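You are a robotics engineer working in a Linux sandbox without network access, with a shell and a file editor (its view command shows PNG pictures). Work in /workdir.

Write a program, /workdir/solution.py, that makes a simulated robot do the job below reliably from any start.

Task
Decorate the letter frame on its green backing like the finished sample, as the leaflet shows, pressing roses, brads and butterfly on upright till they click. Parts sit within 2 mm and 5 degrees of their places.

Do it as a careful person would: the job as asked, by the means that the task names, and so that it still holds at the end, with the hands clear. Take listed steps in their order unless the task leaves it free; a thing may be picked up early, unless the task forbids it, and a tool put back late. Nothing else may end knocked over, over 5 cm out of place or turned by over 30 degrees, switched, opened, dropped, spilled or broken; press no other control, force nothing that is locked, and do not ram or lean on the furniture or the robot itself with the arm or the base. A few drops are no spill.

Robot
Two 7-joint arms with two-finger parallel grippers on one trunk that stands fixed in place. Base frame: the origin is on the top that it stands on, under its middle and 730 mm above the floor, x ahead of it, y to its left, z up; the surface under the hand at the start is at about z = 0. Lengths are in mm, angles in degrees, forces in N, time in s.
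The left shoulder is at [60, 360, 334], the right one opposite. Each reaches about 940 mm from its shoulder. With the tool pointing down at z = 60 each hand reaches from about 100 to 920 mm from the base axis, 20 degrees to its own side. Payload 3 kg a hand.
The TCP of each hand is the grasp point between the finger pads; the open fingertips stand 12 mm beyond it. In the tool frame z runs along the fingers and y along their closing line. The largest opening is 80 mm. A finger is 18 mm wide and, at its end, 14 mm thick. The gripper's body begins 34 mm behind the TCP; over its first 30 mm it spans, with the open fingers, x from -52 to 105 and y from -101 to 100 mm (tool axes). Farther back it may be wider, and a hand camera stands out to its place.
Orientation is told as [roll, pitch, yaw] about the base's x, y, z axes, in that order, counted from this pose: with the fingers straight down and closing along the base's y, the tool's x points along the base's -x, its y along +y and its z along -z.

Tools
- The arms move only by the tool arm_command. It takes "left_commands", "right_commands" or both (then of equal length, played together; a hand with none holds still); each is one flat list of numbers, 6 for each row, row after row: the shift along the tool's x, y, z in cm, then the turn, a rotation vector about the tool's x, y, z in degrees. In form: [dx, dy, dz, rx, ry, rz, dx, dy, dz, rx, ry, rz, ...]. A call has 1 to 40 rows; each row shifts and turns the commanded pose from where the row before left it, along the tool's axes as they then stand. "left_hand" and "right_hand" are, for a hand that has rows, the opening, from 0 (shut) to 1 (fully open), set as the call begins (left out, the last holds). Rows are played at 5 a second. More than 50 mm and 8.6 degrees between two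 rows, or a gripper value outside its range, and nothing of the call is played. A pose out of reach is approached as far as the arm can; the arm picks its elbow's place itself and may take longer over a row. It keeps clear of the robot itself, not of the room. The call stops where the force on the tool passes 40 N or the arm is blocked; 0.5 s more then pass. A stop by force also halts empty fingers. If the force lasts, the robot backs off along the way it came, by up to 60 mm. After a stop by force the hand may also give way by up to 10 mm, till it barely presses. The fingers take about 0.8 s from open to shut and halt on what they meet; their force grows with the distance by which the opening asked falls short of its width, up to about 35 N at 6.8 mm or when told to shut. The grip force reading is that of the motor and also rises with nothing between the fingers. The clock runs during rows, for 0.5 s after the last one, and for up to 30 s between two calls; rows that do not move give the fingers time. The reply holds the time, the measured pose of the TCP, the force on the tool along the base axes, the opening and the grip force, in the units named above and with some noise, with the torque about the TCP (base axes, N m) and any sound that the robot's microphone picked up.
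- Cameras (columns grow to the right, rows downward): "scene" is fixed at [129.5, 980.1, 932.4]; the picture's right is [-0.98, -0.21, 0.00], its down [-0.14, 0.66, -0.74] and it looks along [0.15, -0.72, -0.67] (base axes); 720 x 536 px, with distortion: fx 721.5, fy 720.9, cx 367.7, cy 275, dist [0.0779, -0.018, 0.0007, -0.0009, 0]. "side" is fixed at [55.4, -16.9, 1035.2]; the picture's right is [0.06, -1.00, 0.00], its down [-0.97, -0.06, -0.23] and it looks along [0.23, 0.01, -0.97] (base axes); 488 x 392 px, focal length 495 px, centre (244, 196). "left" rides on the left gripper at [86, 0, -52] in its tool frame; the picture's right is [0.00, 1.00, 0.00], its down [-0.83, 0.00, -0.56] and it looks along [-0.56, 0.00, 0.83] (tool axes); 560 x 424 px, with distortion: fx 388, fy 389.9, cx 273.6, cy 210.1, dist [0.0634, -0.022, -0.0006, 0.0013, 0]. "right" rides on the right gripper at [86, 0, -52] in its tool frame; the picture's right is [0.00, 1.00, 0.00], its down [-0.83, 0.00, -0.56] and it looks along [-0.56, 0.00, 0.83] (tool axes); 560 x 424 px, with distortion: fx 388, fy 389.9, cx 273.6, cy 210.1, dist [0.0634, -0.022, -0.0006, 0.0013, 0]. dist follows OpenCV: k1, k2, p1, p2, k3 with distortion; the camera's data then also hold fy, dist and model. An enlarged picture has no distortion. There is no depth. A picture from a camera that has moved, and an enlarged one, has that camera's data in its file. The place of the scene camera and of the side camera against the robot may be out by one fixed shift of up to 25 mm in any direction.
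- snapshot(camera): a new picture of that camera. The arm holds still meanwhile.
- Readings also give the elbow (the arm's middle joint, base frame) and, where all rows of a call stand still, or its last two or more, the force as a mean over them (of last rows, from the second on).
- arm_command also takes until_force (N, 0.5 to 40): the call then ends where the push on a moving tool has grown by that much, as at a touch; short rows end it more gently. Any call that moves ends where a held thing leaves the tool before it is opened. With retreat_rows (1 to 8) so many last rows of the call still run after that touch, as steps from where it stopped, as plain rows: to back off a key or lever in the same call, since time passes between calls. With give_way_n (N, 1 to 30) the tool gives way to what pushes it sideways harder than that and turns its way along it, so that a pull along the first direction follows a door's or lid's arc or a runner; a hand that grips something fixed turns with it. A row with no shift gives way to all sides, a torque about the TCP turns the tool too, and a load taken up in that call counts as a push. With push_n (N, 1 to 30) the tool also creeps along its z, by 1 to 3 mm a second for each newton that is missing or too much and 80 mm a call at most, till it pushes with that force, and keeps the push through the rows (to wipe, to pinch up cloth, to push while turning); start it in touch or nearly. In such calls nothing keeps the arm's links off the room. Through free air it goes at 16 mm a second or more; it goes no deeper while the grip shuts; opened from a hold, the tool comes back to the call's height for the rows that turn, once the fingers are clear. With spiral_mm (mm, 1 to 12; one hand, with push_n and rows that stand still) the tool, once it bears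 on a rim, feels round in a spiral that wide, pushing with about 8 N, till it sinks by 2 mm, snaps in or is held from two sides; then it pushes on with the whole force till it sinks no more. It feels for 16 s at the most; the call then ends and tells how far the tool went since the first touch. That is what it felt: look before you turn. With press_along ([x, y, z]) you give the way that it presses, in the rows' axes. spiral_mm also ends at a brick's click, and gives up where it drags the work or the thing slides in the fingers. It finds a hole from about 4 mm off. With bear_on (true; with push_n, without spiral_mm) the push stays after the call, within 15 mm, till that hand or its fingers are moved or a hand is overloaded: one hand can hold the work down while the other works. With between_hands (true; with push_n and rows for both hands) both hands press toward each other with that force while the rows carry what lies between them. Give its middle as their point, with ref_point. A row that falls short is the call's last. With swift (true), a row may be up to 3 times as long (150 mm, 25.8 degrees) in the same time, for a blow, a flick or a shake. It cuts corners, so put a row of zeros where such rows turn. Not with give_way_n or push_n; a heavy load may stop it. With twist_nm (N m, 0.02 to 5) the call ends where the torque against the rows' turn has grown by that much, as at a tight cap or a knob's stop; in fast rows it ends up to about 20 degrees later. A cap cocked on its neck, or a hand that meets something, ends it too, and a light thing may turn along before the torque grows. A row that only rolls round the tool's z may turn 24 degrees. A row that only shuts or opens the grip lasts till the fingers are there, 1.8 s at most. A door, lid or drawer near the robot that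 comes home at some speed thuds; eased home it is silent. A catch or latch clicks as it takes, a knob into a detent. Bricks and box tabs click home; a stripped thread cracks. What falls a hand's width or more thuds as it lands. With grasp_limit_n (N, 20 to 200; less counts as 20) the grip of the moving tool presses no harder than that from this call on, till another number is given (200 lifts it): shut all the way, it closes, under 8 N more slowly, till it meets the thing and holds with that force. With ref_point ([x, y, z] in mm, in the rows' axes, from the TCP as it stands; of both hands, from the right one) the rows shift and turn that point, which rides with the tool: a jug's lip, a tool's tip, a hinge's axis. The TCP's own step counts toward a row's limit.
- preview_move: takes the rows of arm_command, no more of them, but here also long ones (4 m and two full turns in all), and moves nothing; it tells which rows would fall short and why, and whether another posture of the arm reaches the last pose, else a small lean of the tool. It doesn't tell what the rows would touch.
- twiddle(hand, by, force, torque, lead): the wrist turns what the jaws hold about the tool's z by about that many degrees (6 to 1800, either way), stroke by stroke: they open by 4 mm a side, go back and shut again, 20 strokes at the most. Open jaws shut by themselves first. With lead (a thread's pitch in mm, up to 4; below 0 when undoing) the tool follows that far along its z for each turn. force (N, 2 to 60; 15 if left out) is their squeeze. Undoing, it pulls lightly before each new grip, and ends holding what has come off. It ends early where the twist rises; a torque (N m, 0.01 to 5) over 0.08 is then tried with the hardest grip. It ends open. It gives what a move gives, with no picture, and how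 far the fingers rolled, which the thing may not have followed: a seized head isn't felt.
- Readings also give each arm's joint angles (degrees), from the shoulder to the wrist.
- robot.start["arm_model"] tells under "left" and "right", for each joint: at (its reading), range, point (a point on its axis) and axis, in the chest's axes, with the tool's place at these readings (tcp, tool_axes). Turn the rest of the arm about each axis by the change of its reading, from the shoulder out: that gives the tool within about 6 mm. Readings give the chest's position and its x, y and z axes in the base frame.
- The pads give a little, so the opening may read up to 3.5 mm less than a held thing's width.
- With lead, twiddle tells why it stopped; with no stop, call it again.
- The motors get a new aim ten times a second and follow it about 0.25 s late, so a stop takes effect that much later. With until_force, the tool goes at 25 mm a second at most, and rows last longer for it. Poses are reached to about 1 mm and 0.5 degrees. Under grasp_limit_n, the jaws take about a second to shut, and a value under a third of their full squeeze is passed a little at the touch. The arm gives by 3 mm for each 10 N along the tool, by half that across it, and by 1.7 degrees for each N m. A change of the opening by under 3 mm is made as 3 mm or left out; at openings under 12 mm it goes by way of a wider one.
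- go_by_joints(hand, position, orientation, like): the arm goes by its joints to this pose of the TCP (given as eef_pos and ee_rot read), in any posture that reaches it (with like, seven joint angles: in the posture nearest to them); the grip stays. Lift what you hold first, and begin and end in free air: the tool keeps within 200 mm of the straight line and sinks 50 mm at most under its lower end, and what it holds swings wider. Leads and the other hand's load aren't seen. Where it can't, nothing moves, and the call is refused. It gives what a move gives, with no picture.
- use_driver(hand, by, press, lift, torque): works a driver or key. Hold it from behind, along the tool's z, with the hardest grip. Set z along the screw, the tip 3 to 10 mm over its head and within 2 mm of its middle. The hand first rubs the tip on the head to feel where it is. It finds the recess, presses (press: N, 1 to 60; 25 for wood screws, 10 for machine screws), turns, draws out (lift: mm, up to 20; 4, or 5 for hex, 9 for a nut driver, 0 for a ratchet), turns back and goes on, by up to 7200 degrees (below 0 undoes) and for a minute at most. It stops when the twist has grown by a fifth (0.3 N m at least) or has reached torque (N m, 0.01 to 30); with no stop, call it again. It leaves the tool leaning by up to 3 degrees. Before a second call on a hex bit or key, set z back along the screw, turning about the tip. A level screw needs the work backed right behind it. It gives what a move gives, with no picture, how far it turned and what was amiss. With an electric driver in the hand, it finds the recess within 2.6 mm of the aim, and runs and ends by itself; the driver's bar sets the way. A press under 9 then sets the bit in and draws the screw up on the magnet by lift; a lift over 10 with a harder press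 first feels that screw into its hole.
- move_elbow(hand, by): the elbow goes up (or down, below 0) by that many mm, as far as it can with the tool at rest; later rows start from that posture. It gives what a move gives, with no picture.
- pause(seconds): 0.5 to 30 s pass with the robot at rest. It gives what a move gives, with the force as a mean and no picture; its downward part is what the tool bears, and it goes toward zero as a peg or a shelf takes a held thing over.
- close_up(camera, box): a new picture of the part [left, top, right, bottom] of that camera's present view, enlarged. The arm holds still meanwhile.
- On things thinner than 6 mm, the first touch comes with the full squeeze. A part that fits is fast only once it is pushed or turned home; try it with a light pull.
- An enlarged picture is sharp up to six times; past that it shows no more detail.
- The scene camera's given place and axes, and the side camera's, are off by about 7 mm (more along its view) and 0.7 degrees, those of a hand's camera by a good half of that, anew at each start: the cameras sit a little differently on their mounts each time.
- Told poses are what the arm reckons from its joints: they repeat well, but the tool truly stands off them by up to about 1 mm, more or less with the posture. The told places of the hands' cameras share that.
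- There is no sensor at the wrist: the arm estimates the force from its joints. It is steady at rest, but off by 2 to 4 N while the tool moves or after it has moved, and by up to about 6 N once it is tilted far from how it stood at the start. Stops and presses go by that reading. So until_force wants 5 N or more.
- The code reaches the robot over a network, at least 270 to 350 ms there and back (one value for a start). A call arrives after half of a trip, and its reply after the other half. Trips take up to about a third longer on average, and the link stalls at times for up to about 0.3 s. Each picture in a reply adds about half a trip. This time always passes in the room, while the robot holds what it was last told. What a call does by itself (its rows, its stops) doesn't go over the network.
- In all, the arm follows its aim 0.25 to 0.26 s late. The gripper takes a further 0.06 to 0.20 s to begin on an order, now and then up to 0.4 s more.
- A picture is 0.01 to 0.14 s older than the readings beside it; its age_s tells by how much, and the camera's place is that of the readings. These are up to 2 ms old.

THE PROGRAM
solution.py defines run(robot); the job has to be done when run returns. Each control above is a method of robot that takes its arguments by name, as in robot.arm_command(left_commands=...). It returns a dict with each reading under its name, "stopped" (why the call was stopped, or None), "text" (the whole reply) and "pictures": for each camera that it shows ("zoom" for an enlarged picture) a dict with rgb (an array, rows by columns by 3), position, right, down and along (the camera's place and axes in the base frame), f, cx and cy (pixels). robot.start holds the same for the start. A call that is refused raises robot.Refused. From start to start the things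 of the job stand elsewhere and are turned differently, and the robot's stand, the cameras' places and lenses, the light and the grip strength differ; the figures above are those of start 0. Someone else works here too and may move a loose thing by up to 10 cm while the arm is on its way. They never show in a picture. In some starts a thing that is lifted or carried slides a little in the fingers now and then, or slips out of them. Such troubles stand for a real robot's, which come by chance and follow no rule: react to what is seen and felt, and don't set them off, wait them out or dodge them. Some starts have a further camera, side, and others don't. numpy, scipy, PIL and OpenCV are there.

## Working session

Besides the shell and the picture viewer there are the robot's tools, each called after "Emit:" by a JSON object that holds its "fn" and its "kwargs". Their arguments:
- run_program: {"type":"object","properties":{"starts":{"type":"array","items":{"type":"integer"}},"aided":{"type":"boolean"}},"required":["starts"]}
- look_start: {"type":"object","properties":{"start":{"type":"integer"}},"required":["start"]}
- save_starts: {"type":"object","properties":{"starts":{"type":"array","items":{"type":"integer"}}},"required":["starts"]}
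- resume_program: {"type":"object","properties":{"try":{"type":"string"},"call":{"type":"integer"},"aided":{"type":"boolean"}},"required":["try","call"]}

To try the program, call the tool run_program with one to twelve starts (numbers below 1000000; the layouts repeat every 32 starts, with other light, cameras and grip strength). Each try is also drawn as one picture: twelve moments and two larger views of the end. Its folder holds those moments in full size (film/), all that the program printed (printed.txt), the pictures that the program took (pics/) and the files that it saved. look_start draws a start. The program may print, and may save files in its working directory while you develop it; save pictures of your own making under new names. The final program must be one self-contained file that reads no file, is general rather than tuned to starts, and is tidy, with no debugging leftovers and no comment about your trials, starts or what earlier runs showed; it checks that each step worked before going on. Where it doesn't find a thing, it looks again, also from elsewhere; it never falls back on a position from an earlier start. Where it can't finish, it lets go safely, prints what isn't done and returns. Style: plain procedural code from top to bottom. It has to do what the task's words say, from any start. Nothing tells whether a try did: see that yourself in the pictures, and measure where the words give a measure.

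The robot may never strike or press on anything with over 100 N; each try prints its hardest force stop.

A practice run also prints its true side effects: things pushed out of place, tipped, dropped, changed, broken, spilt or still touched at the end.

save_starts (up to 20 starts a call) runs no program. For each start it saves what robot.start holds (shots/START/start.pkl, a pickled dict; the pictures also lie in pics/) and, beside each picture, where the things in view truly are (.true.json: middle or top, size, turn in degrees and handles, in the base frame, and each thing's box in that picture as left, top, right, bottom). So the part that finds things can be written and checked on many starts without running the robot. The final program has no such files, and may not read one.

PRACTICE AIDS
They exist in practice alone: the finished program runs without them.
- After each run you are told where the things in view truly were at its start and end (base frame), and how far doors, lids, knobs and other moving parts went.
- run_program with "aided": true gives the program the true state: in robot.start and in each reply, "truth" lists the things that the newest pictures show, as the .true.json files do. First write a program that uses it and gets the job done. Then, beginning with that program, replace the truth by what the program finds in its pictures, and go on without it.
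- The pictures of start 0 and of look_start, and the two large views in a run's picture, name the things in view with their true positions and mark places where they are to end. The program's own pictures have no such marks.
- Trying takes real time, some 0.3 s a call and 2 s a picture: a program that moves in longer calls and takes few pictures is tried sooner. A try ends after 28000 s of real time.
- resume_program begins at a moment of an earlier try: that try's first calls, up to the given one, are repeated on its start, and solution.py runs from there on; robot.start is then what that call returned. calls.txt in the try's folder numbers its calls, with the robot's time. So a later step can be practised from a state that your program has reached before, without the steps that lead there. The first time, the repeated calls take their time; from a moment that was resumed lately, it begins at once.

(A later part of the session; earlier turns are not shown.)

```bash
cd /workdir; ls; wc -l src/*; cat src/00_head.py src/10_arm.py src/20_motion.py
```

```text
G.pkl
an1.py
an2.py
an3.py
ba.py
ba2.py
build.py
cals.pkl
data.py
dev_head.py
exp1.py
exp_room.py
grips.py
inst.py
kin.py
lg.sh
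mktab.py
mock.py
mod1.py
mod2.py
mod3.py
montage.py
pics
ref.pkl
rows.pkl
run1.py
run2.py
run3.py
run4.py
run5.py
run6.py
run7.py
run8.py
runs
shots
sol_dev020.py
solution.py
src
src_ctx6
src_old3
src_old4
start0
t1.py
t2.py
t3.py
t4.py
t5.py
t6.py
t7.py
t8.py
t9.py
t_cal.py
tables.json
tables0.py
tr1.py
tr2.py
truth.py
v
vw.py
xlib.py
yb.json
   12 src/00_head.py
  183 src/10_arm.py
  178 src/20_motion.py
   92 src/30_pictures.py
  125 src/35_edges.py
   59 src/40_tables.py
   92 src/42_shapes.py
   73 src/44_kinds.py
   74 src/45_fitting.py
  149 src/50_spotting.py
  241 src/55_search.py
  172 src/60_planning.py
  174 src/70_handling.py
  104 src/80_seating.py
  136 src/90_run.py
 1864 total
"""Decorates the letter frame: finds the parts with the hand cameras and sets them on their pegs in the leaflet's order."""
import re
from types import SimpleNamespace

import cv2
import numpy as np
from numpy.linalg import norm
from scipy.interpolate import CubicSpline
from scipy.optimize import least_squares
from scipy.spatial.transform import Rotation


# ---------------------------------------------------------------- geometry

UP = np.array([0.0, 0.0, 1.0])
DOWN = np.diag([-1.0, 1.0, -1.0])


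def turn(axis, degrees):
    """Rotation matrices about x, y or z (axis 0, 1, 2) for one angle or many."""
    a = np.radians(degrees)
    i, j = (axis + 1) % 3, (axis + 2) % 3
    R = np.zeros(np.shape(a) + (3, 3))
    R[..., axis, axis] = 1
    R[..., i, i] = R[..., j, j] = np.cos(a)
    R[..., j, i] = np.sin(a)
    R[..., i, j] = -np.sin(a)
    return R


def twist(vector):
    """Rotation matrix of a rotation vector in degrees."""
    return Rotation.from_rotvec(vector, degrees=True).as_matrix()


def twist_of(R):
    return Rotation.from_matrix(R).as_rotvec(degrees=True)


def tool_axes(yaw, lean=0.0, roll=0.0):
    """Tool pointing down; a positive lean tips it about its closing line, raising the camera."""
    return turn(2, yaw) @ turn(1, lean) @ turn(0, roll) @ DOWN


def wrap(degrees, period=360.0):
    return (degrees + period / 2) % period - period / 2


def unit(v):
    return v / np.maximum(norm(v, axis=-1, keepdims=True), 1e-9)


def heading(v):
    return np.degrees(np.arctan2(v[1], v[0]))


def within(points, width, height, u=0.0, v=0.0):
    return (abs(points[..., 0] - u) < width / 2) & (abs(points[..., 1] - v) < height / 2)


def tilt_of(R):
    return np.degrees(np.arccos(np.clip(R[2, 2], -1, 1)))


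# ---------------------------------------------------------------- the arms' model

HANDS = ("left", "right")
OTHER = {"left": "right", "right": "left"}
MIRROR = {"left": -1.0, "right": 1.0}
SHOULDER = {"left": np.array([60.0, 360.0, 334.0]), "right": np.array([60.0, -360.0, 334.0])}
LINKS = [(0, 0, 0), (0, 0, -90), (0, 316, 90), (82.5, 0, 90), (-82.5, 384, -90), (0, 0, 90), (88, 0, 90)]
JOINT_LOW = np.array([-164.0, -99, -164, 6, -125, -12, -209])
JOINT_HIGH = np.array([164.0, 99, 164, 169, 125, 179, 119])
REST = np.array([0.0, -42, 0, 115, 0, 107, 0])

# Balls that cover an arm: link, centre in that link's axes, radius. Link 7 is the tool.
ARM_BALLS = np.array(
    [(1, 0, 0, z, 62) for z in (-65, 0, 65)]
    + [(2, 0, 0, z, 60) for z in (-230, -170, -110)] + [(2, 35, 35, -55, 58)]
    + [(3, 0, 0, z, 60) for z in (-52, 0, 52)] + [(3, -45, 45, 30, 58)]
    + [(4, 0, 0, -285, 60), (4, 0, 15, -225, 58), (4, 0, 60, -165, 40), (4, 0, 80, -115, 32),
       (4, 0, 80, -65, 38), (4, 0, 65, 0, 54), (4, 0, 0, 0, 54)]
    + [(6, 0, 0, z, 47) for z in (-35, 5, 45, 70)] + [(6, 38, 38, 80, 26), (6, 50, 50, 80, 22)], float)
TOOL_BALLS = np.array(
    [(7, 0, y, z, 25) for y in (-80, -48, -16, 16, 48, 80) for z in (-58, -98)]
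    + [(7, -36, 0, -58, 21), (7, 55, 0, -74, 12), (7, 87, 0, -54, 20)], float)
NO_LOAD = np.zeros((0, 5))
FINGERTIP = 12.0


def link_frames(hand, joints):
    """Origins and axes of the seven links and the tool for each row of joint readings."""
    s = MIRROR[hand]
    q = np.atleast_2d(joints) * [s, 1, s, -1, s, -1, s] + [0, 0, 0, 0, 0, 180, 45 * s]
    p, R = np.tile(SHOULDER[hand], (len(q), 1)), np.tile(np.eye(3), (len(q), 1, 1))
    origins, axes = [], []
    for i, (a, d, alpha) in enumerate(LINKS):
        p = p + R[:, :, 0] * a
        R = R @ turn(0, alpha) @ turn(2, q[:, i])
        p = p + R[:, :, 2] * d
        origins.append(p)
        axes.append(R)
    origins.append(p + R[:, :, 2] * 207)
    axes.append(R @ turn(2, 180 - 45 * s))
    return np.stack(origins, 1), np.stack(axes, 1)


def postures(hand, p, R, step=6.0):
    """All joint readings that put the tool at this pose, the last joint taken in steps."""
    s = MIRROR[hand]
    q7 = np.arange(-162, 163, step)
    R6 = R @ turn(2, 45 * s - 180 - q7) @ turn(0, -90)
    v = SHOULDER[hand] - (p - 207 * R[:, 2] - 88 * R6[:, :, 0])
    upper, fore = np.hypot(316, 82.5), np.hypot(384, 82.5)
    bend = (upper ** 2 + fore ** 2 - (v * v).sum(1)) / (2 * upper * fore)
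    q4 = np.arccos(np.clip(bend, -1, 1)) - np.arctan(82.5 / 316) - np.arctan(82.5 / 384) - np.pi
    across = np.sign(82.5 - 82.5 * np.cos(q4) - 316 * np.sin(q4))
    v6 = np.einsum("nij,ni->nj", R6, v)
    along = (82.5 * np.sin(q4) - 316 * np.cos(q4) - 384) / np.hypot(v6[:, 0], v6[:, 1])
    ok = (abs(bend) < 1) & (abs(along) < 1)
    q4, q7, R6, v, v6, across, along = (a[ok] for a in (np.degrees(q4), q7, R6, v, v6, across, along))
    found = []
    for wrist in (1, -1):
        q6 = np.degrees(np.arctan2(v6[:, 0], v6[:, 1]) + wrist * np.arccos(along))
        R5 = R6 @ turn(2, -q6) @ turn(0, -90)
        v5 = np.einsum("nij,ni->jn", R5, v)
        q5 = -np.degrees(np.arctan2(v5[1] * across, v5[0] * across))
        R3 = R5 @ turn(2, -q5) @ turn(0, 90) @ turn(2, -q4) @ turn(0, -90)
        for e in (1, -1):
            q1 = np.degrees(np.arctan2(e * R3[:, 1, 2], e * R3[:, 0, 2]))
            q2 = e * np.degrees(np.arccos(np.clip(R3[:, 2, 2], -1, 1)))
            q3 = np.degrees(np.arctan2(e * R3[:, 2, 1], -e * R3[:, 2, 0]))
            found.append(np.c_[s * q1, q2, s * q3, -q4, s * q5, wrap(180 - q6), s * q7 - 45])
    J = np.concatenate(found)
    return J[((J > JOINT_LOW + 1) & (J < JOINT_HIGH - 1)).all(1)]


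def ball_centres(hand, joints, balls):
    origins, axes = link_frames(hand, joints)
    link = balls[:, 0].astype(int)
    return origins[:, link] + np.einsum("nkij,kj->nki", axes[:, link], balls[:, 1:4])


def box_distance(c, low, high):
    return norm(np.maximum(np.maximum(np.subtract(low, c), c - high), 0), axis=-1)


def room_distance(job, c):
    """Distance of points from the walls, the cupboard, the leaflet and sample, the pole and the fixed cameras."""
    x, y, z = c[..., 0], c[..., 1], c[..., 2]
    middle = job.backing.p[1]
    display = np.maximum.reduce([(520 + 0.5 * z - x) / 1.118, z - 272, y - middle - 370])
    rise = np.maximum(z - 120, 0)
    pole = np.hypot(x + 0.09 * rise, y) - 22 - 0.2 * rise
    foot = np.minimum(box_distance(c, (-125, -30, 85), (72, 30, 122)), np.maximum(np.hypot(x, y) - 47, z - 90))
    chair = np.maximum(x + 170, z - 260)
    cameras = [norm(c - place, axis=-1) - 60 for place in job.fixed_cameras]
    cupboard = np.hypot(np.maximum(495 - x, 0), np.maximum(825 - z, 0))
    bracket = np.maximum(0.63 * (750 - x) + 0.776 * (715 - z), 560 - x)
    return np.minimum.reduce([745 - x, y - middle + 625, display, pole, foot, chair, cupboard, bracket] + cameras)


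def column_distance(hand, c):
    """Distance of points from the space round an arm's foot and column that the controller keeps free."""
    r = np.hypot(c[..., 0] - 60, c[..., 1] - 0.99 * SHOULDER[hand][1])
    drums = [np.stack([r - radius, c[..., 2] - top]) for radius, top in ((102, 95), (91, 146), (70, 300))]
    return np.min([np.minimum(d.max(0), 0) + norm(np.maximum(d, 0), axis=0) for d in drums], 0)


def clearance(job, hand, joints, floor=0.0, other=REST, opening=80.0):
    """Free space round an arm and its load in each posture: to the room, the other arm, itself and a level floor."""
    balls = np.r_[ARM_BALLS, TOOL_BALLS, [(7, 0, side * (opening / 2 + 6), 0, 13) for side in (-1, 0, 1)], job.load[hand]]
    link, radius = balls[:, 0], balls[:, 4]
    c = ball_centres(hand, joints, balls)
    fixed = np.minimum.reduce([room_distance(job, c), column_distance(OTHER[hand], c), c[..., 2] - floor])
    fixed[:, link >= 4] = np.minimum(fixed[:, link >= 4], column_distance(hand, c[:, link >= 4]))
    gaps = [(fixed - radius).min(1)]
    far = np.r_[ARM_BALLS, TOOL_BALLS]
    wrist, inner = (link >= 6) | (link == 4) & (balls[:, 3] > -100), link <= 2
    for a, ra, b, rb in [(c[:, wrist], radius[wrist], c[:, inner], radius[inner]),
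                         (c, radius + 30, ball_centres(OTHER[hand], other, far), far[:, 4])]:
        squared = (a * a).sum(2)[:, :, None] + (b * b).sum(2)[:, None] - 2 * a @ b.transpose(0, 2, 1)
        gaps.append((np.sqrt(np.maximum(squared, 0)) - ra[:, None] - rb).min((1, 2)))
    return np.minimum.reduce(gaps)


def strain(hand, joints):
    """How awkward each posture is: near a joint's end, near a singularity, or with the elbow swung out."""
    origins, axes = link_frames(hand, joints)
    spin = axes[:, :7, :, 2]
    jacobian = np.concatenate([np.cross(spin, origins[:, 7:] - origins[:, :7]) / 300, spin], 2)
    weakest = np.linalg.svd(jacobian, compute_uv=False)[:, -1]
    room = np.minimum(joints - JOINT_LOW, JOINT_HIGH - joints) / [15, 12, 15, 9, 15, 12, 20]
    return (np.maximum(1 - room, 0) ** 2 @ [10, 10, 10, 4, 10, 10, 10] + 6 * np.maximum(1 - weakest / 0.2, 0) ** 2
            + (joints[:, 2] / 110) ** 2 + (joints[:, 4] / 160) ** 2 + (joints[:, 0] / 130) ** 2)
# ---------------------------------------------------------------- moving

CRUISE_FLOOR = 44.0
STILL = [0.0] * 6
MOST_ROWS = 40


class Setback(Exception):
    """A step did not come off; the caller looks again and tries anew."""


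def pose(job, hand):
    """The tool's measured place and axes."""
    turned = Rotation.from_euler("xyz", job.now[hand + "_ee_rot"], degrees=True).as_matrix()
    return job.now[hand + "_eef_pos"] + job.bias[hand], turned @ DOWN


def joints_now(job, hand):
    return np.array(job.now[hand + "_joint angles"], float)


def opening_now(job, hand):
    return job.now[hand + "_opening"]


def forget(job, part):
    job.loose = [other for other in job.loose if other is not part]


def lose(job, part, where):
    """Notes that a part is no longer where it was, and where to look for it first."""
    forget(job, part)
    job.lost_at = np.r_[where[:2], 0]


def command(job, hand, control, arguments):
    """Runs a control of the robot, listens for a part clicking on or popping off, and notices if the held part has gone."""
    try:
        job.now = control(**arguments)
    except job.robot.Refused as refusal:
        raise Setback(f"the arm refused a move: {refusal}") from None
    stopped, part = job.now["stopped"], job.held
    for sound in re.findall("snap|click|pop", " ".join(re.findall("heard.*", job.now["text"]))):
        job.clicked = sound != "pop"
    if stopped or "out of reach" in job.now["text"] or norm(pose(job, hand)[0] - job.aim[hand][0]) > 20:
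        job.aim[hand] = pose(job, hand)
    if part and hand == job.hand:
        opening, squeeze = opening_now(job, hand), job.now[hand + "_finger_force"]
        if "left the tool" in str(stopped) or opening < 4 or opening < part.grip - 0.5 and squeeze < 1:
            job.held, job.load[hand] = None, NO_LOAD
            lose(job, part, pose(job, hand)[0])
            raise Setback(f"the {part.kind} has slipped out of the fingers")
    return stopped


def play(job, hand, rows, opening=None, **options):
    """One arm_command for one hand; gives the reason if it was stopped."""
    options[hand + "_commands"] = [float(v) for row in rows for v in row]
    if opening is not None:
        options[hand + "_hand"] = float(np.clip(opening / 80, 0, 1))
    return command(job, hand, job.robot.arm_command, options)


def slide(job, hand, legs, rest=0, **options):
    """Moves the tool along straight legs, each given by the place and axes at its end and a speed."""
    rows = []
    for p, R, speed in legs:
        p0, R0 = job.aim[hand]
        spin = twist_of(R0.T @ R)
        count = int(np.ceil(max(norm(p - p0) / (0.2 * speed), norm(spin) / 8, 1)))
        rows += [np.r_[(R0 @ twist(spin * i / count)).T @ (p - p0) / count / 10, spin / count] for i in range(count)]
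        job.aim[hand] = (p, R)
    rows += [STILL] * rest
    while len(rows) > MOST_ROWS:
        aim, first, rows = job.aim[hand], rows[:MOST_ROWS], rows[MOST_ROWS:]
        if play(job, hand, first, **options):
            return job.now["stopped"]
        job.aim[hand] = aim
    return play(job, hand, rows, **options)


def move(job, hand, p, R, **options):
    """A straight move through free air that has to arrive."""
    if slide(job, hand, [(p, R, 150)], 1, **options) or norm(pose(job, hand)[0] - p) > 4:
        raise Setback("the arm did not get to its place")


def between(a, b, step=4.0):
    return np.linspace(a, b, int(abs(b - a).max() / step) + 2)


def way_is_free(job, hand, a, b, needed):
    return clearance(job, hand, between(a, b), CRUISE_FLOOR - needed, joints_now(job, OTHER[hand])).min() >= needed


def find_way(job, hand, start, goal):
    """Postures to pass through from start to goal, all clear of the room and the robot."""
    other = joints_now(job, OTHER[hand])
    most = clearance(job, hand, np.array([start, goal]), 0, other).min()
    for needed in (min(20, most - 2), min(8, most - 5)):
        if way_is_free(job, hand, start, goal, needed):
            return [goal]
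        share = job.random.uniform(0, 1, (600, 1))
        vias = start + share * (goal - start) + job.random.normal(0, 1, (600, 7)) * job.random.uniform(3, 35, (600, 1))
        vias += job.random.uniform(0, 1, (600, 1)) ** 2 * (REST - vias) * [1, 1, 1, 1, 0, 1, 0]
        vias = np.clip(vias, JOINT_LOW + 8, JOINT_HIGH - 8)
        vias = vias[clearance(job, hand, vias, CRUISE_FLOOR, other) > 25]
        vias = vias[np.argsort(norm(vias - start, axis=1) + norm(vias - goal, axis=1))][:120]
        outward, inward = [], []
        for via in vias:
            leaves, arrives = way_is_free(job, hand, start, via, needed), way_is_free(job, hand, via, goal, needed)
            if leaves and arrives:
                return [via, goal]
            if leaves or arrives:
                (outward if leaves else inward).append(via)
        for a in outward[:6]:
            for b in inward[:6]:
                if way_is_free(job, hand, a, b, needed):
                    return [a, b, goal]
    raise Setback("there is no free way for the arm")


def reach_by_joints(job, hand, p, R, posture):
    """Sends the arm by its joints to a pose; tells whether the controller took the order."""
    angles, before = Rotation.from_matrix(R @ DOWN).as_euler("xyz", degrees=True), job.now
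    try:
        command(job, hand, job.robot.go_by_joints, {
            "hand": hand, "position": (p - job.bias[hand]).tolist(), "orientation": angles.tolist(), "like": posture.tolist()})
    except Setback:
        if job.now is not before:
            raise
        return False
    job.aim[hand] = pose(job, hand) if job.now["stopped"] else (p, R)
    return True


def swing(job, hand, goal, target=None):
    """Takes the arm to a posture, in legs short enough to keep to the checked way.

    Where the controller will not go by the joints, the tool follows the same way by rows.
    """
    stops = [joints_now(job, hand)]
    for corner in find_way(job, hand, stops[0], goal):
        stops += list(between(stops[-1], corner, 75.0)[1:])
    for before, stop in zip(stops, stops[1:]):
        origins, axes = link_frames(hand, between(before, stop, 10.0)[1:])
        legs = [(p, R, 180) for p, R in zip(origins[:, 7], axes[:, 7])]
        if target and stop is stops[-1]:
            legs[-1] = (*target, 180)
        p, R, _ = legs[-1]
        if not reach_by_joints(job, hand, p, R, stop):
            slide(job, hand, legs, 1)
        if job.now["stopped"] or norm(pose(job, hand)[0] - p) > 8:
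            raise Setback("the arm was stopped on its way")


def park(job, hand):
    if abs(joints_now(job, hand) - REST).max() > 5:
        swing(job, hand, REST)


def best_posture(job, hand, p, R, near, floor=0.0, pull=1.0, opening=80.0):
    """The easiest posture for a tool pose, with a liking for those near a given one; and its cost."""
    J = postures(hand, p, R)
    if not len(J):
        return None, np.inf
    free = clearance(job, hand, J, floor, opening=opening)
    cost = strain(hand, J) + 6 * np.maximum(1 - free / 25, 0) ** 2 + 8 * np.maximum(3 - free, 0)
    cost += pull * (norm(J - near, axis=1) / 150) ** 2
    return J[np.argmin(cost)], cost.min()


def go_to(job, hand, p, R, posture):
    """Takes the tool through free air to a pose, after getting the other arm out of the way."""
    park(job, OTHER[hand])
    job.hand = hand
    swing(job, hand, posture, (p, R))
    play(job, hand, [STILL])
```

```bash
cd /workdir; cat src/30_pictures.py src/35_edges.py src/42_shapes.py; cut -c1-220 src/40_tables.py | head -60
```

```text
# ---------------------------------------------------------------- pictures

CAMERA_PLACE = np.array([86.0, 0.0, -52.0])
CAMERA_AXES = np.array([[0, 1, 0], [-1, 0, 0], [0, 0, 1]]) @ turn(1, 34.26)
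FINGER_BLOCKS = [(-0.3, 15.5, -10, 13), (8, 22, -22, -6), (13, 29, -40, -16)]


def view_of(picture, fix, cast, tcp, opening):
    """A picture with its camera's corrected place, the slopes of its colours and what the fingers hide."""
    R = np.array([picture[k] for k in ("right", "down", "along")], float).T @ CAMERA_AXES
    view = SimpleNamespace(rgb=picture["rgb"], f=picture["f"], centre=np.array([picture["cx"], picture["cy"]]),
                           tool=(tcp, R), opening=opening, cast=cast, directions=None)
    view.tones = cv2.GaussianBlur(np.log(view.rgb.astype(np.float32) + 20), (0, 0), 0.9)
    view.slopes = [cv2.Sobel(view.tones, -1, dx, 1 - dx, scale=1 / 8) for dx in (1, 0)]
    view.grain = 0.008 + 1.5 * np.median(norm(view.slopes[0], axis=2))
    correct(view, fix)
    view.hidden = np.zeros(view.rgb.shape[:2], np.uint8)
    for side in (-1, 1):
        for inner, outer, back, front in FINGER_BLOCKS:
            block = [(x, side * (opening / 2 + y), z) for x in (-10, 10) for y in (inner, outer) for z in (back, front)]
            cv2.fillConvexPoly(view.hidden, cv2.convexHull(project(view, block @ R.T + tcp).astype(np.int32)), 1)
    return view


def correct(view, fix):
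    """Applies a camera's mounting error: a shift and a turn, both in its own axes."""
    p, R = view.tool
    view.position = p + R @ (CAMERA_PLACE + fix[:3] @ CAMERA_AXES)
    view.axes = twist(fix[3:]).T @ CAMERA_AXES @ R.T


def project(view, points):
    q = (points - view.position) @ view.axes.T
    return q[..., :2] / np.maximum(q[..., 2:], 1) * view.f + view.centre


def on_level(view, pixels, z):
    """Where the rays through these pixels meet a level plane."""
    rays = (pixels - view.centre) / view.f @ view.axes[:2] + view.axes[2]
    return view.position + rays * (z - view.position[2]) / rays[..., 2:]


def sample(image, pixels):
    """The image's values at a table of pixel places; zero outside it."""
    return cv2.remap(image, pixels.astype(np.float32), None, cv2.INTER_LINEAR)


def in_picture(view, pixels, margin=2):
    return ((pixels > margin) & (pixels < np.array(view.rgb.shape[1::-1]) - 1 - margin)).all(-1)


def photograph(job, hand, point=None, size=None):
    """A picture by a hand's camera: its whole view, or enlarged to show so many mm round a point."""
    box = np.array([0.0, 0, 560, 420])
    if point is not None:
        p, R = pose(job, hand)
        q = CAMERA_AXES @ (R.T @ (point - p) - CAMERA_PLACE)
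        lens, fix = job.robot.start["pictures"][hand], job.fix[hand]
        q = twist(fix[3:]).T @ (q - fix[:3])
        half = np.clip(size / 2 * lens["f"] / q[2], 35, 210) * np.array([4 / 3, 1])
        middle = np.clip(q[:2] / q[2] * lens["f"] + [lens["cx"], lens["cy"]], half, [560, 424] - half)
        box = np.clip(np.r_[middle - half, middle + half], 0, [560, 424, 560, 424])
    picture = job.robot.close_up(camera=hand, box=box.tolist())["pictures"]["zoom"]
    return view_of(picture, job.fix[hand], job.cast[hand], pose(job, hand)[0], opening_now(job, hand))


def viewpoint(point, yaw, lean, slant, distance):
    """The tool's pose from which its camera sees a point from that far, slanted that much from the vertical."""
    R = tool_axes(yaw, lean)
    return point + distance * turn(2, yaw) @ turn(1, -slant) @ UP - R @ CAMERA_PLACE, R


def stand_to_see(job, hands, point, stances, yaws=range(0, 360, 30)):
    """Takes a camera to the handiest of these stances (lean, slant, distance; the first is liked best)."""
    choices = []
    for hand in hands:
        for rank, stance in enumerate(stances):
            for yaw in yaws:
                p, R = viewpoint(point, yaw, *stance)
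                if min(room_distance(job, p), column_distance(hand, p)) > 15:
                    J, cost = best_posture(job, hand, p, R, joints_now(job, hand), CRUISE_FLOOR)
                    choices.append((cost + 1.5 * rank, hand, yaw, J, p, R))
            if choices and min(c[0] for c in choices) < 1.5 * rank + 2.5:
                break
    for cost, hand, yaw, J, p, R in sorted(choices, key=lambda c: c[0])[:6]:
        if cost < 20:
            try:
                go_to(job, hand, p, R, J)
                return hand, yaw
            except Setback as trouble:
                print(f"Trying another viewpoint: {trouble}")
    raise Setback("no viewpoint can be reached")
# ---------------------------------------------------------------- edges

def ring(corners, z=None, step=1.2):
    """Evenly spaced points along a closed outline, each with its tangent (six numbers a row)."""
    corners = np.array(corners, float)
    if z is not None:
        corners = np.c_[corners, np.full(len(corners), z)]
    closed = np.r_[corners, corners[:1]]
    run = np.r_[0, np.cumsum(norm(np.diff(closed, axis=0), axis=1))]
    at = (np.arange(max(int(run[-1] / step), 12)) + 0.5) / max(int(run[-1] / step), 12) * run[-1]
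    before, here, after = (np.stack([np.interp(at + d, run, c, period=run[-1]) for c in closed.T], 1) for d in (-0.4, 0, 0.4))
    return np.c_[here, unit(after - before)]


def with_tangents(points):
    return np.c_[points, unit(np.gradient(points, axis=0))]


def rectangle(width, height, u=0.0, v=0.0):
    return np.array([[-1, -1], [1, -1], [1, 1], [-1, 1]]) * [width / 2, height / 2] + [u, v]


def circle(radius, u=0.0, v=0.0, count=36):
    a = np.arange(count) * 2 * np.pi / count
    return radius * np.c_[np.cos(a), np.sin(a)] + [u, v]


def carried(lines, p, R):
    """Points with tangents, taken from a part's axes to the base's."""
    return np.c_[lines[:, :3] @ R.T + p, lines[:, 3:6] @ R.T]


def traced(view, lines):
    """Where outline points fall in a picture, their outward normals there, and the pixels per mm."""
    pixels = project(view, lines[:, :3])
    normals = unit(project(view, lines[:, :3] + 0.2 * lines[:, 3:6]) - pixels)[:, ::-1] * [-1, 1]
    return pixels, normals, view.f / np.maximum((lines[:, :3] - view.position) @ view.axes[2], 1)


def edge_profiles(view, pixels, normals, scale, offsets):
    """How steeply the colour changes across the outline, at these offsets in mm from each of its points."""
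    places = pixels[:, None] + normals[:, None] * (offsets * scale[:, None])[..., None]
    gx, gy = (sample(slope, places) for slope in view.slopes)
    nx, ny = normals[:, None, None, 0], normals[:, None, None, 1]
    across, along = norm(gx * nx + gy * ny, axis=-1), norm(gy * nx - gx * ny, axis=-1)
    return np.maximum(across - along, 0) * in_picture(view, places)


def strongest_edges(view, lines, reach):
    """For each outline point: its pixel, its normal in mm per pixel, the offset of the best edge, and whether there is one."""
    pixels, normals, scale = traced(view, lines)
    offsets = np.linspace(-reach, reach, 41)
    profile = edge_profiles(view, pixels, normals, scale, offsets)
    best, peak = profile.argmax(1), profile.max(1)
    crest = np.maximum(profile - 0.6 * peak[:, None], 0) * (abs(offsets - offsets[best, None]) < 2.5 / scale[:, None])
    found = (peak > 0.025) & (best > 0) & (best < 40) & in_picture(view, pixels)
    return pixels, normals / scale[:, None], crest @ offsets / (crest.sum(1) + 1e-9), found


def behind_fingers(view, pixels):
    x, y = np.clip(pixels, 0, [559, 419]).astype(int).T
    return view.hidden[y, x] > 0


def mosaic(views, centre, size, z, cell):
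    """A plan of the table at one level, and where it was seen: rows run along x and columns along y."""
    x, y = (c + np.arange(-s / 2, s / 2, cell) for c, s in zip(centre, size))
    places = np.stack(np.broadcast_arrays(x[:, None], y, float(z)), -1)
    plans = []
    for view in views:
        pixels = project(view, places)
        seen = in_picture(view, pixels) & (sample(view.hidden, pixels) == 0)
        plans.append((sample(view.tones, pixels), seen))
    return places, plans


BACKING_LINES = np.r_[ring(rectangle(84, 120, 0, 4), 0, 2.5), ring(rectangle(179.7, 219.7), 0, 4)]


def spot_backing(views):
    """The backing's rough place and turn, from its yellow-green colour."""
    places, plans = mosaic(views, (330, -30), (460, 1200), 14, 2)
    yellow = np.max([np.where(seen, tones[..., 1] - tones[..., 2], -1) for tones, seen in plans], 0)
    level = cv2.blur(yellow, (70, 70))
    peak = np.unravel_index(level.argmax(), level.shape)
    mask = cv2.morphologyEx(np.uint8(yellow > level.max() - 0.22), cv2.MORPH_OPEN, np.ones((25, 25)))
    labels = cv2.connectedComponents(mask)[1]
    middle, sides, angle = cv2.minAreaRect(places[labels == labels[peak]][:, :2].astype(np.float32))
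    if not labels[peak] or abs(max(sides) - 220) > 35 or abs(min(sides) - 180) > 35:
        raise Setback("the backing is not in sight")
    return np.array([*middle, 14.0]), turn(2, angle + 90 * (sides[0] > sides[1]))


def finger_lines(view):
    """The fingers' ends and the edges of their metal backs, where the camera sees them."""
    ends = [((8.3, 2, 10.2), (8.3, 12, 10.2)), ((9, 9.1, -3), (9, 9.1, 7)), ((9, 13.95, -3), (9, 13.95, 7))]
    lines = [(np.linspace(*end, 12) + [0, view.opening / 2, 0]) * [1, side, 1] for end in ends for side in (1, -1)]
    return carried(np.concatenate([with_tangents(line) for line in lines]), *view.tool)


def calibrate(views, p, R):
    """A camera's mounting error and the backing's pose, from several pictures of the backing and the fingers."""
    def lines(view, x):
        return np.r_[carried(BACKING_LINES, p + x[6:9], R @ turn(2, x[9])), finger_lines(view)]

    x = np.zeros(10)
    for reach in (9, 6, 3, 2, 1.2, 0.8):
        matches = []
        for view in views:
            correct(view, x[:6])
            pixels, normals, offsets, found = strongest_edges(view, lines(view, x), reach)
            on_finger = np.arange(len(pixels)) >= len(BACKING_LINES)
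            matches.append((pixels, normals, offsets, found * np.where(on_finger, 3 * (reach < 3), ~behind_fingers(view, pixels))))

        def misfit(x):
            gaps = [x[:6] * [0.03, 0.03, 0.03, 0.2, 0.2, 0.2]]
            for view, (pixels, normals, offsets, weights) in zip(views, matches):
                correct(view, x[:6])
                gap = ((project(view, lines(view, x)[:, :3]) - pixels) * normals).sum(1) - offsets
                gaps.append((gap * weights)[weights > 0])
            return np.concatenate(gaps)

        x = least_squares(misfit, x, loss="cauchy", f_scale=max(reach / 4, 0.4)).x
        agreement = (abs(misfit(x)) < 0.5).sum() / (len(views) * len(pixels))
    return x[:6], (p + x[6:9], R @ turn(2, x[9])), agreement
HOLE = ring(circle(2.55), 0, 0.8)


def spline(points, count):
    """Points on a smooth curve through the given ones."""
    run = np.r_[0, np.cumsum(norm(np.diff(np.array(points)[:, :2], axis=0), axis=1))]
    return CubicSpline(run, points, bc_type="natural")(np.linspace(0, run[-1], count))


def stroke(path):
    """The outline of a pen stroke with round ends, along rows of u, v and half its width."""
    path = spline(path, 36)
    index = np.r_[0:36, [35] * 5, 35:-1:-1, [0] * 5]
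    angle = np.radians(heading(np.gradient(path[:, :2], axis=0).T)[index] + np.r_[[-90] * 36, -60:90:30, [90] * 36, 120:270:30])
    return path[index, :2] + path[index, 2:] * np.c_[np.cos(angle), np.sin(angle)]


def at_heights(outline, *heights):
    return [np.c_[outline, np.full(len(outline), float(z))] for z in heights]


def mirrored(half, factor=(-1, 1)):
    return np.r_[half, np.array(half)[::-1] * factor]


def turned_solid(profile, u=0.0, v=0.0):
    """Points on a round body with these pairs of radius and height."""
    return np.concatenate([at_heights(circle(radius, u, v, 28), z)[0] for radius, z in profile])


def shape_of(lumps=(), sheets=(), top=(), under=()):
    """A part's form: convex lumps and flat sheets, with the lines that show from above and from below."""
    pieces = list(lumps) + list(sheets)
    ends = np.cumsum([len(piece) for piece in pieces])
    cloud = np.concatenate(pieces)
    return SimpleNamespace(
        cloud=cloud, pieces=[(slice(end - len(piece), end), i < len(lumps)) for i, (piece, end) in enumerate(zip(pieces, ends))],
        top=np.concatenate([np.zeros((0, 6)), *top]), under=np.concatenate([np.zeros((0, 6)), *under]),
        middle=np.array([0, 0, cloud[:, 2].max() / 2]), radius=norm(cloud[:, :2], axis=1).max())


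def foot_lines(radius):
    return [ring(circle(radius), 0), HOLE]


def rose_shape(petals, stem):
    rims = [spline(np.reshape(petal, (-1, 3)), 12) for petal in petals]
    root = turned_solid([(stem - 2, 7.5)])[::4]
    heart = turned_solid([(stem - 2, 7.5), (4, np.max(rims, (0, 1))[2])])
    lumps = [np.r_[rim, root] for rim in rims] + [heart, turned_solid([(stem, 0), (stem, 7.5)])]
    return shape_of(lumps, top=[with_tangents(rim)[1:-1] for rim in rims], under=foot_lines(stem))


def brad_shape(strokes):
    body = turned_solid([(8.9, 0), (8.9, 5), (8.9, 9.6), (8.2, 10.3), (6, 10.9)])
    lines = [ring(stroke(np.c_[path, [0.74] * len(path)]), 11.2, 0.7) for path in strokes]
    return shape_of([body], top=lines, under=foot_lines(8.9))


def swirl_shape(path, sockets):
    outline = stroke(path)
    return shape_of([turned_solid([(4.8, 0), (4.8, 6)], *socket) for socket in sockets],
                    at_heights(outline, 5.7, 8, 10), [ring(outline, 10)])


def make_shapes():
    """The forms of all kinds of parts; each has its origin on its underside, the backing on its top."""
    border = np.r_[rectangle(163.7, 203.7)[[0, 1, 2, 3, 0]], rectangle(76, 112, 0, 4)[[0, 1, 2, 3, 0]]]
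    holes = [ring(circle(3.3, *peg), 8) for peg in FRAME_HOLES]
    letter, eye = mirrored(LETTER_HALF), mirrored(LETTER_EYE)[1:]
    wings = [spline(np.reshape(wing, (-1, 2)), 32) * (side, 1) for wing in WINGS for side in (1, -1)]
    body = np.concatenate(at_heights(stroke([(0, -8.8, 3.4), (0, 8.8, 3.4)])[::3], 8, 12.7))
    leaves = [mirrored(LEAF, (1, -1, 1)) @ turn(2, 72 * i).T for i in range(5)]
    dome = [(7, 0), (7, 4)] + [(7 * np.cos(a), 8.2 + 7.2 * np.sin(a)) for a in np.linspace(0, 1.5, 8)]
    bow = np.radians(np.linspace(-3, 314, 12))
    return {
        "backing": shape_of([], at_heights(rectangle(179.7, 219.7), 0), [BACKING_LINES]),
        "frame": shape_of([], at_heights(border, 0, 8), [ring(border[:4], 8, 3), ring(border[5:9], 8, 2)] + holes),
        "curled swirl": swirl_shape(CURLED_PATH, [(-9, 8), (6, -20)]),
        "long swirl": swirl_shape(LONG_PATH, [(7.5, 15), (-2, -24)]),
        "letter": shape_of([turned_solid([(5, 0), (5, 6)], *foot) for foot in [(0, 36), (-19, -33), (19, -38)]],
                           at_heights(np.r_[letter, letter[:1], eye, eye[:1]], 6.2, 10, 13.5),
                           [ring(letter, 13.5, 2), ring(eye, 13.5, 2)]),
        "butterfly": shape_of([np.concatenate(at_heights(wing, 5, 11.2)) for wing in wings] + [body, turned_solid([(8.2, 0), (8.2, 6)])],
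                              top=[ring(0.94 * wing + 0.06 * wing.mean(0), 11.3) for wing in wings], under=foot_lines(8.2)),
        "collar": shape_of(leaves + [turned_solid([(8, 0), (8.9, 8)])], top=[ring(circle(8.9), 8), ring(circle(2.55), 8, 0.8)]),
        "pearl": shape_of([turned_solid(dome)], under=foot_lines(7)),
        "brass brad": brad_shape([[(-2.9, 4.5), (-2.9, -4.6)], circle(2.8, 0, -1.75, 12)[np.r_[7:12, 0:6]]]),
        "steel brad": brad_shape([[(-3.1, 0), (3.1, 0)], np.c_[3.1 * np.cos(bow), 3.6 * np.sin(bow)]]),
        "teal rose": rose_shape(TEAL_PETALS, 7.3),
        "pink rose": rose_shape(PINK_PETALS, 7.3),
        "cream rose": rose_shape(CREAM_PETALS, 7.3)}
# ---------------------------------------------------------------- the parts' forms, in mm: u to the right, v up, then height

FRAME_HOLES = [(-36, 91), (26, -95)]
CURLED_PATH = [(4, 7.1, 2.5), (8.7, 9.9, 3.2), (10.3, 15.4, 3.9), (7.1, 21.7, 4.5), (0.9, 23.2, 4.7), (-6.2, 19.6, 5),
               (-9, 9.6, 5.4), (-7, -2.4, 5.4), (-1.3, -13.4, 5.5), (6.5, -20.6, 5.5), (16.4, -24.9, 3.1)]
LONG_PATH = [(-15.9, 21.9, 3), (-11.8, 26.5, 3.9), (-6.3, 28.9, 4.6), (2.4, 25.7, 5.3), (8.1, 15.4, 5.8), (8.9, 3, 6),
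             (6.4, -11, 5.9), (-1.4, -23.5, 5.7), (-9.1, -28.9, 4.6), (-17, -31.9, 2.8)]
LETTER_HALF = [(10.8, 51.6), (29.8, -37.6), (33.7, -37.6), (34, -45.5), (8.1, -45.6), (8, -37.7), (12.4, -37.8),
               (9.2, -20.7)]
LETTER_EYE = [(0, 29.4), (6.9, -8)]
WINGS = [
         (3.4, 2.2, 6.1, 8.1, 12.8, 14.7, 20.2, 17.3, 25.8, 15.3, 26.9, 11.6, 23.2, 4.1, 15.9, -0.2, 7.9, -0.8, 4.2, 0.2),
         (3.3, -3.1, 5.1, -9, 9.2, -14.6, 14, -16, 18.9, -13.2, 20.2, -8.8, 18.8, -4.5, 12.9, -2.7, 7.4, -1.5, 4.3, -2)]
LEAF = [(8.3, 3.1, 5.5), (10, 6.7, 6.5), (15.1, 9.3, 8.2), (19.8, 8.2, 8.2), (24, 4.5, 6.7), (26.8, 0.3, 5.6)]

# Five points on the rim of each petal.
TEAL_PETALS = [
    (-10.4, 4.4, 12.2, -10.5, 8, 12.9, -7, 11.3, 12.6, -3, 12.4, 11.6, -0.1, 11.5, 10),
    (-0.1, 11.7, 11.5, 2.4, 12.4, 11.8, 8.1, 10.6, 10.9, 11.6, 6.4, 9.1, 11.3, 3, 9.3),
    (11.6, 2.8, 10.5, 13.2, -0.2, 11.9, 12.7, -5.9, 11.2, 9.7, -9.6, 12.1, 5.2, -8.8, 10.3),
    (5.1, -9.3, 13.5, 2.5, -13.3, 12.8, -2.5, -14.8, 11.9, -7.9, -13.7, 10.9, -9.8, -8.3, 10),
    (-6.6, -8.1, 11.1, -10.6, -7.6, 10.8, -13.5, -3, 11.1, -13.1, 2.1, 11.5, -10.8, 5.1, 10.1),
    (-6.3, 5.5, 11.9, -3.4, 8.4, 13.7, 0.6, 9.9, 15, 3.7, 10, 14.6, 6.7, 7.4, 13.7),
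    (6.1, 7.8, 13.2, 8, 4.8, 15.3, 9.9, 0, 15.4, 9.5, -2.5, 14.1, 6, -5.6, 11.3),
    (6.5, -6.2, 13.6, 4.1, -8.9, 15.9, -0.9, -11, 16, -3.8, -9.6, 15.7, -6.6, -6.2, 13.3),
    (-6.3, -7.3, 14.3, -9.7, -3.6, 14.8, -11.7, 0.9, 14.2, -10.1, 3.7, 13.3, -7.4, 5.6, 10.1),
    (-7.2, 0.4, 13.6, -5.7, 4, 16.6, -2.4, 5.2, 18.2, 1.3, 6.5, 17.2, 3.7, 4.7, 14.4),
    (4.5, 7.4, 13.3, 6.3, 3.9, 15.3, 6.8, 0.8, 16.9, 5.3, -3.8, 16.7, 2.2, -6, 15.6),
    (4, -7.8, 15.6, -1.2, -6.3, 17.2, -4.9, -4.4, 17.6, -6, -1.6, 16.4, -5.4, 2.5, 14.8)]
PINK_PETALS = [
    (-11.9, 8.2, 10.9, -12.2, 11.6, 11.7, -9.5, 17.1, 11.7, -6.4, 18.3, 11.2, -1.7, 15.3, 10.6),
    (-2.1, 15, 10.6, 0.9, 16.6, 11.9, 4.4, 17.2, 12.2, 6.9, 15.8, 10.6, 8.2, 13.7, 8.2),
    (11.3, 13.9, 10.4, 13.2, 11.2, 11.5, 18.8, 7.5, 11.3, 16.8, 3.2, 9.8, 12.7, 0.5, 7.5),
    (13.8, -0.8, 12, 17.1, -3.3, 12.5, 18.4, -6.7, 12.1, 15.9, -11.4, 11.2, 9.6, -12.9, 11.3),
    (9.3, -11.1, 13.3, 9.1, -14.5, 13.8, 5.8, -16.7, 11.8, 2.1, -16.3, 11.4, -0.3, -14.2, 10),
    (-6.5, -13.4, 11.2, -10.5, -13.4, 11.9, -13.2, -11, 11.5, -14, -5.1, 10.1, -12.7, -2.3, 7.7),
    (-13.4, -2.1, 10.6, -17.2, -0.5, 11.3, -19.6, 2.6, 12.4, -16.2, 7.8, 10.8, -11.3, 9.8, 9.1),
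    (-8.2, 11.8, 13.5, -4, 14.1, 15.9, 3.4, 15, 16.4, 9.7, 12, 14.8, 12.3, 5.8, 12.8),
    (12.2, 2.9, 15.4, 13.2, -1.4, 15.4, 11.2, -7, 15.7, 8.8, -10.2, 14.2, 5.5, -10.3, 13.4),
    (5.1, -6.9, 13.8, 3.7, -12, 16, -1.2, -13.6, 17.6, -6.7, -11.5, 16.5, -9.4, -6.8, 14.8),
    (-8.8, -5.1, 13.1, -12.5, -2.4, 15.3, -13.7, 2.5, 17.3, -11.2, 7.1, 16, -7.3, 11.4, 13.9),
    (-9.7, 7.6, 16.9, -3.7, 8.1, 18.6, 2.7, 7.7, 18.7, 6.4, 4.5, 18.2, 8.2, 0, 17.2),
    (8.4, 2.4, 14.2, 8.2, -1.4, 17.4, 5.8, -3.7, 19.4, 1.1, -4.2, 19.5, -2.2, -7.5, 17.4),
    (0.2, -9.1, 16.5, -3.1, -6, 19.2, -5.2, -2.5, 20, -5.5, 1.6, 20.4, -3.8, 5.1, 19.3)]
CREAM_PETALS = [
    (-13.9, 7.5, 13.9, -15.4, 13.8, 12.9, -12, 21.4, 12.1, -7.7, 20.9, 10.7, -3.5, 19.1, 9.5),
    (-6.3, 15.1, 11.4, -3.7, 18.4, 14.4, -1.5, 20.5, 15.3, 3.8, 18.5, 12.9, 8.5, 16, 9.2),
    (8.5, 13.9, 11.6, 13.2, 15.2, 13.7, 18.2, 11.4, 12.7, 20.1, 7, 10.8, 16.7, 3, 8.8),
    (17.3, 3, 14.7, 20.7, -0.6, 13.3, 20.8, -6.2, 13.2, 16.8, -9.5, 13.1, 12.5, -9.8, 10.4),
    (12.6, -10, 10.9, 12.1, -14.1, 12.7, 5, -20.3, 13.4, 1.7, -18.6, 11.4, -2.1, -15.1, 9.2),
    (-1.6, -15, 12.6, -4.9, -18.8, 12.6, -10.5, -18.3, 12.2, -15, -14.3, 13.4, -14.8, -9.5, 11.7),
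    (-13.9, -9.1, 13.3, -18.8, -8.2, 12.8, -20.9, -1.5, 10.9, -19, 2.2, 10.2, -13.3, 4.2, 8.9),
    (-13.8, 5.8, 13.9, -10.8, 10.5, 14.4, -6.5, 13.4, 14.7, -1.7, 15.4, 13.8, 2.5, 13.6, 11.7),
    (4.4, 14.7, 18.5, 8.4, 12.9, 18.1, 12.9, 7.4, 17.2, 15.7, 0.6, 15.3, 13.5, -4.5, 12.3),
    (12.4, -5.2, 14.5, 10.9, -9.9, 17.2, 7.6, -12.9, 18.6, 3.2, -13.7, 17.6, -1.2, -14, 15.5),
    (-4.4, -12.5, 13.3, -10.9, -11.8, 14.8, -13.5, -6.6, 16.6, -14, -0.6, 16.5, -12.9, 2.8, 13.3),
    (-11.3, 4.5, 20.2, -6.6, 6.5, 21.2, -2, 5.8, 22.9, 2.2, 6.5, 23.1, 7.9, 3.1, 22.2),
    (8.7, 8.8, 19.6, 7.9, 2.6, 20.6, 7.5, -2.3, 20.5, 4, -7.8, 19.5, -0.3, -9.6, 17.1),
    (-0.1, -13.2, 18.5, -3.9, -9.2, 19.2, -6.9, -4.3, 20.2, -7.7, 0.4, 22, -6, 5.9, 23.2)]
```

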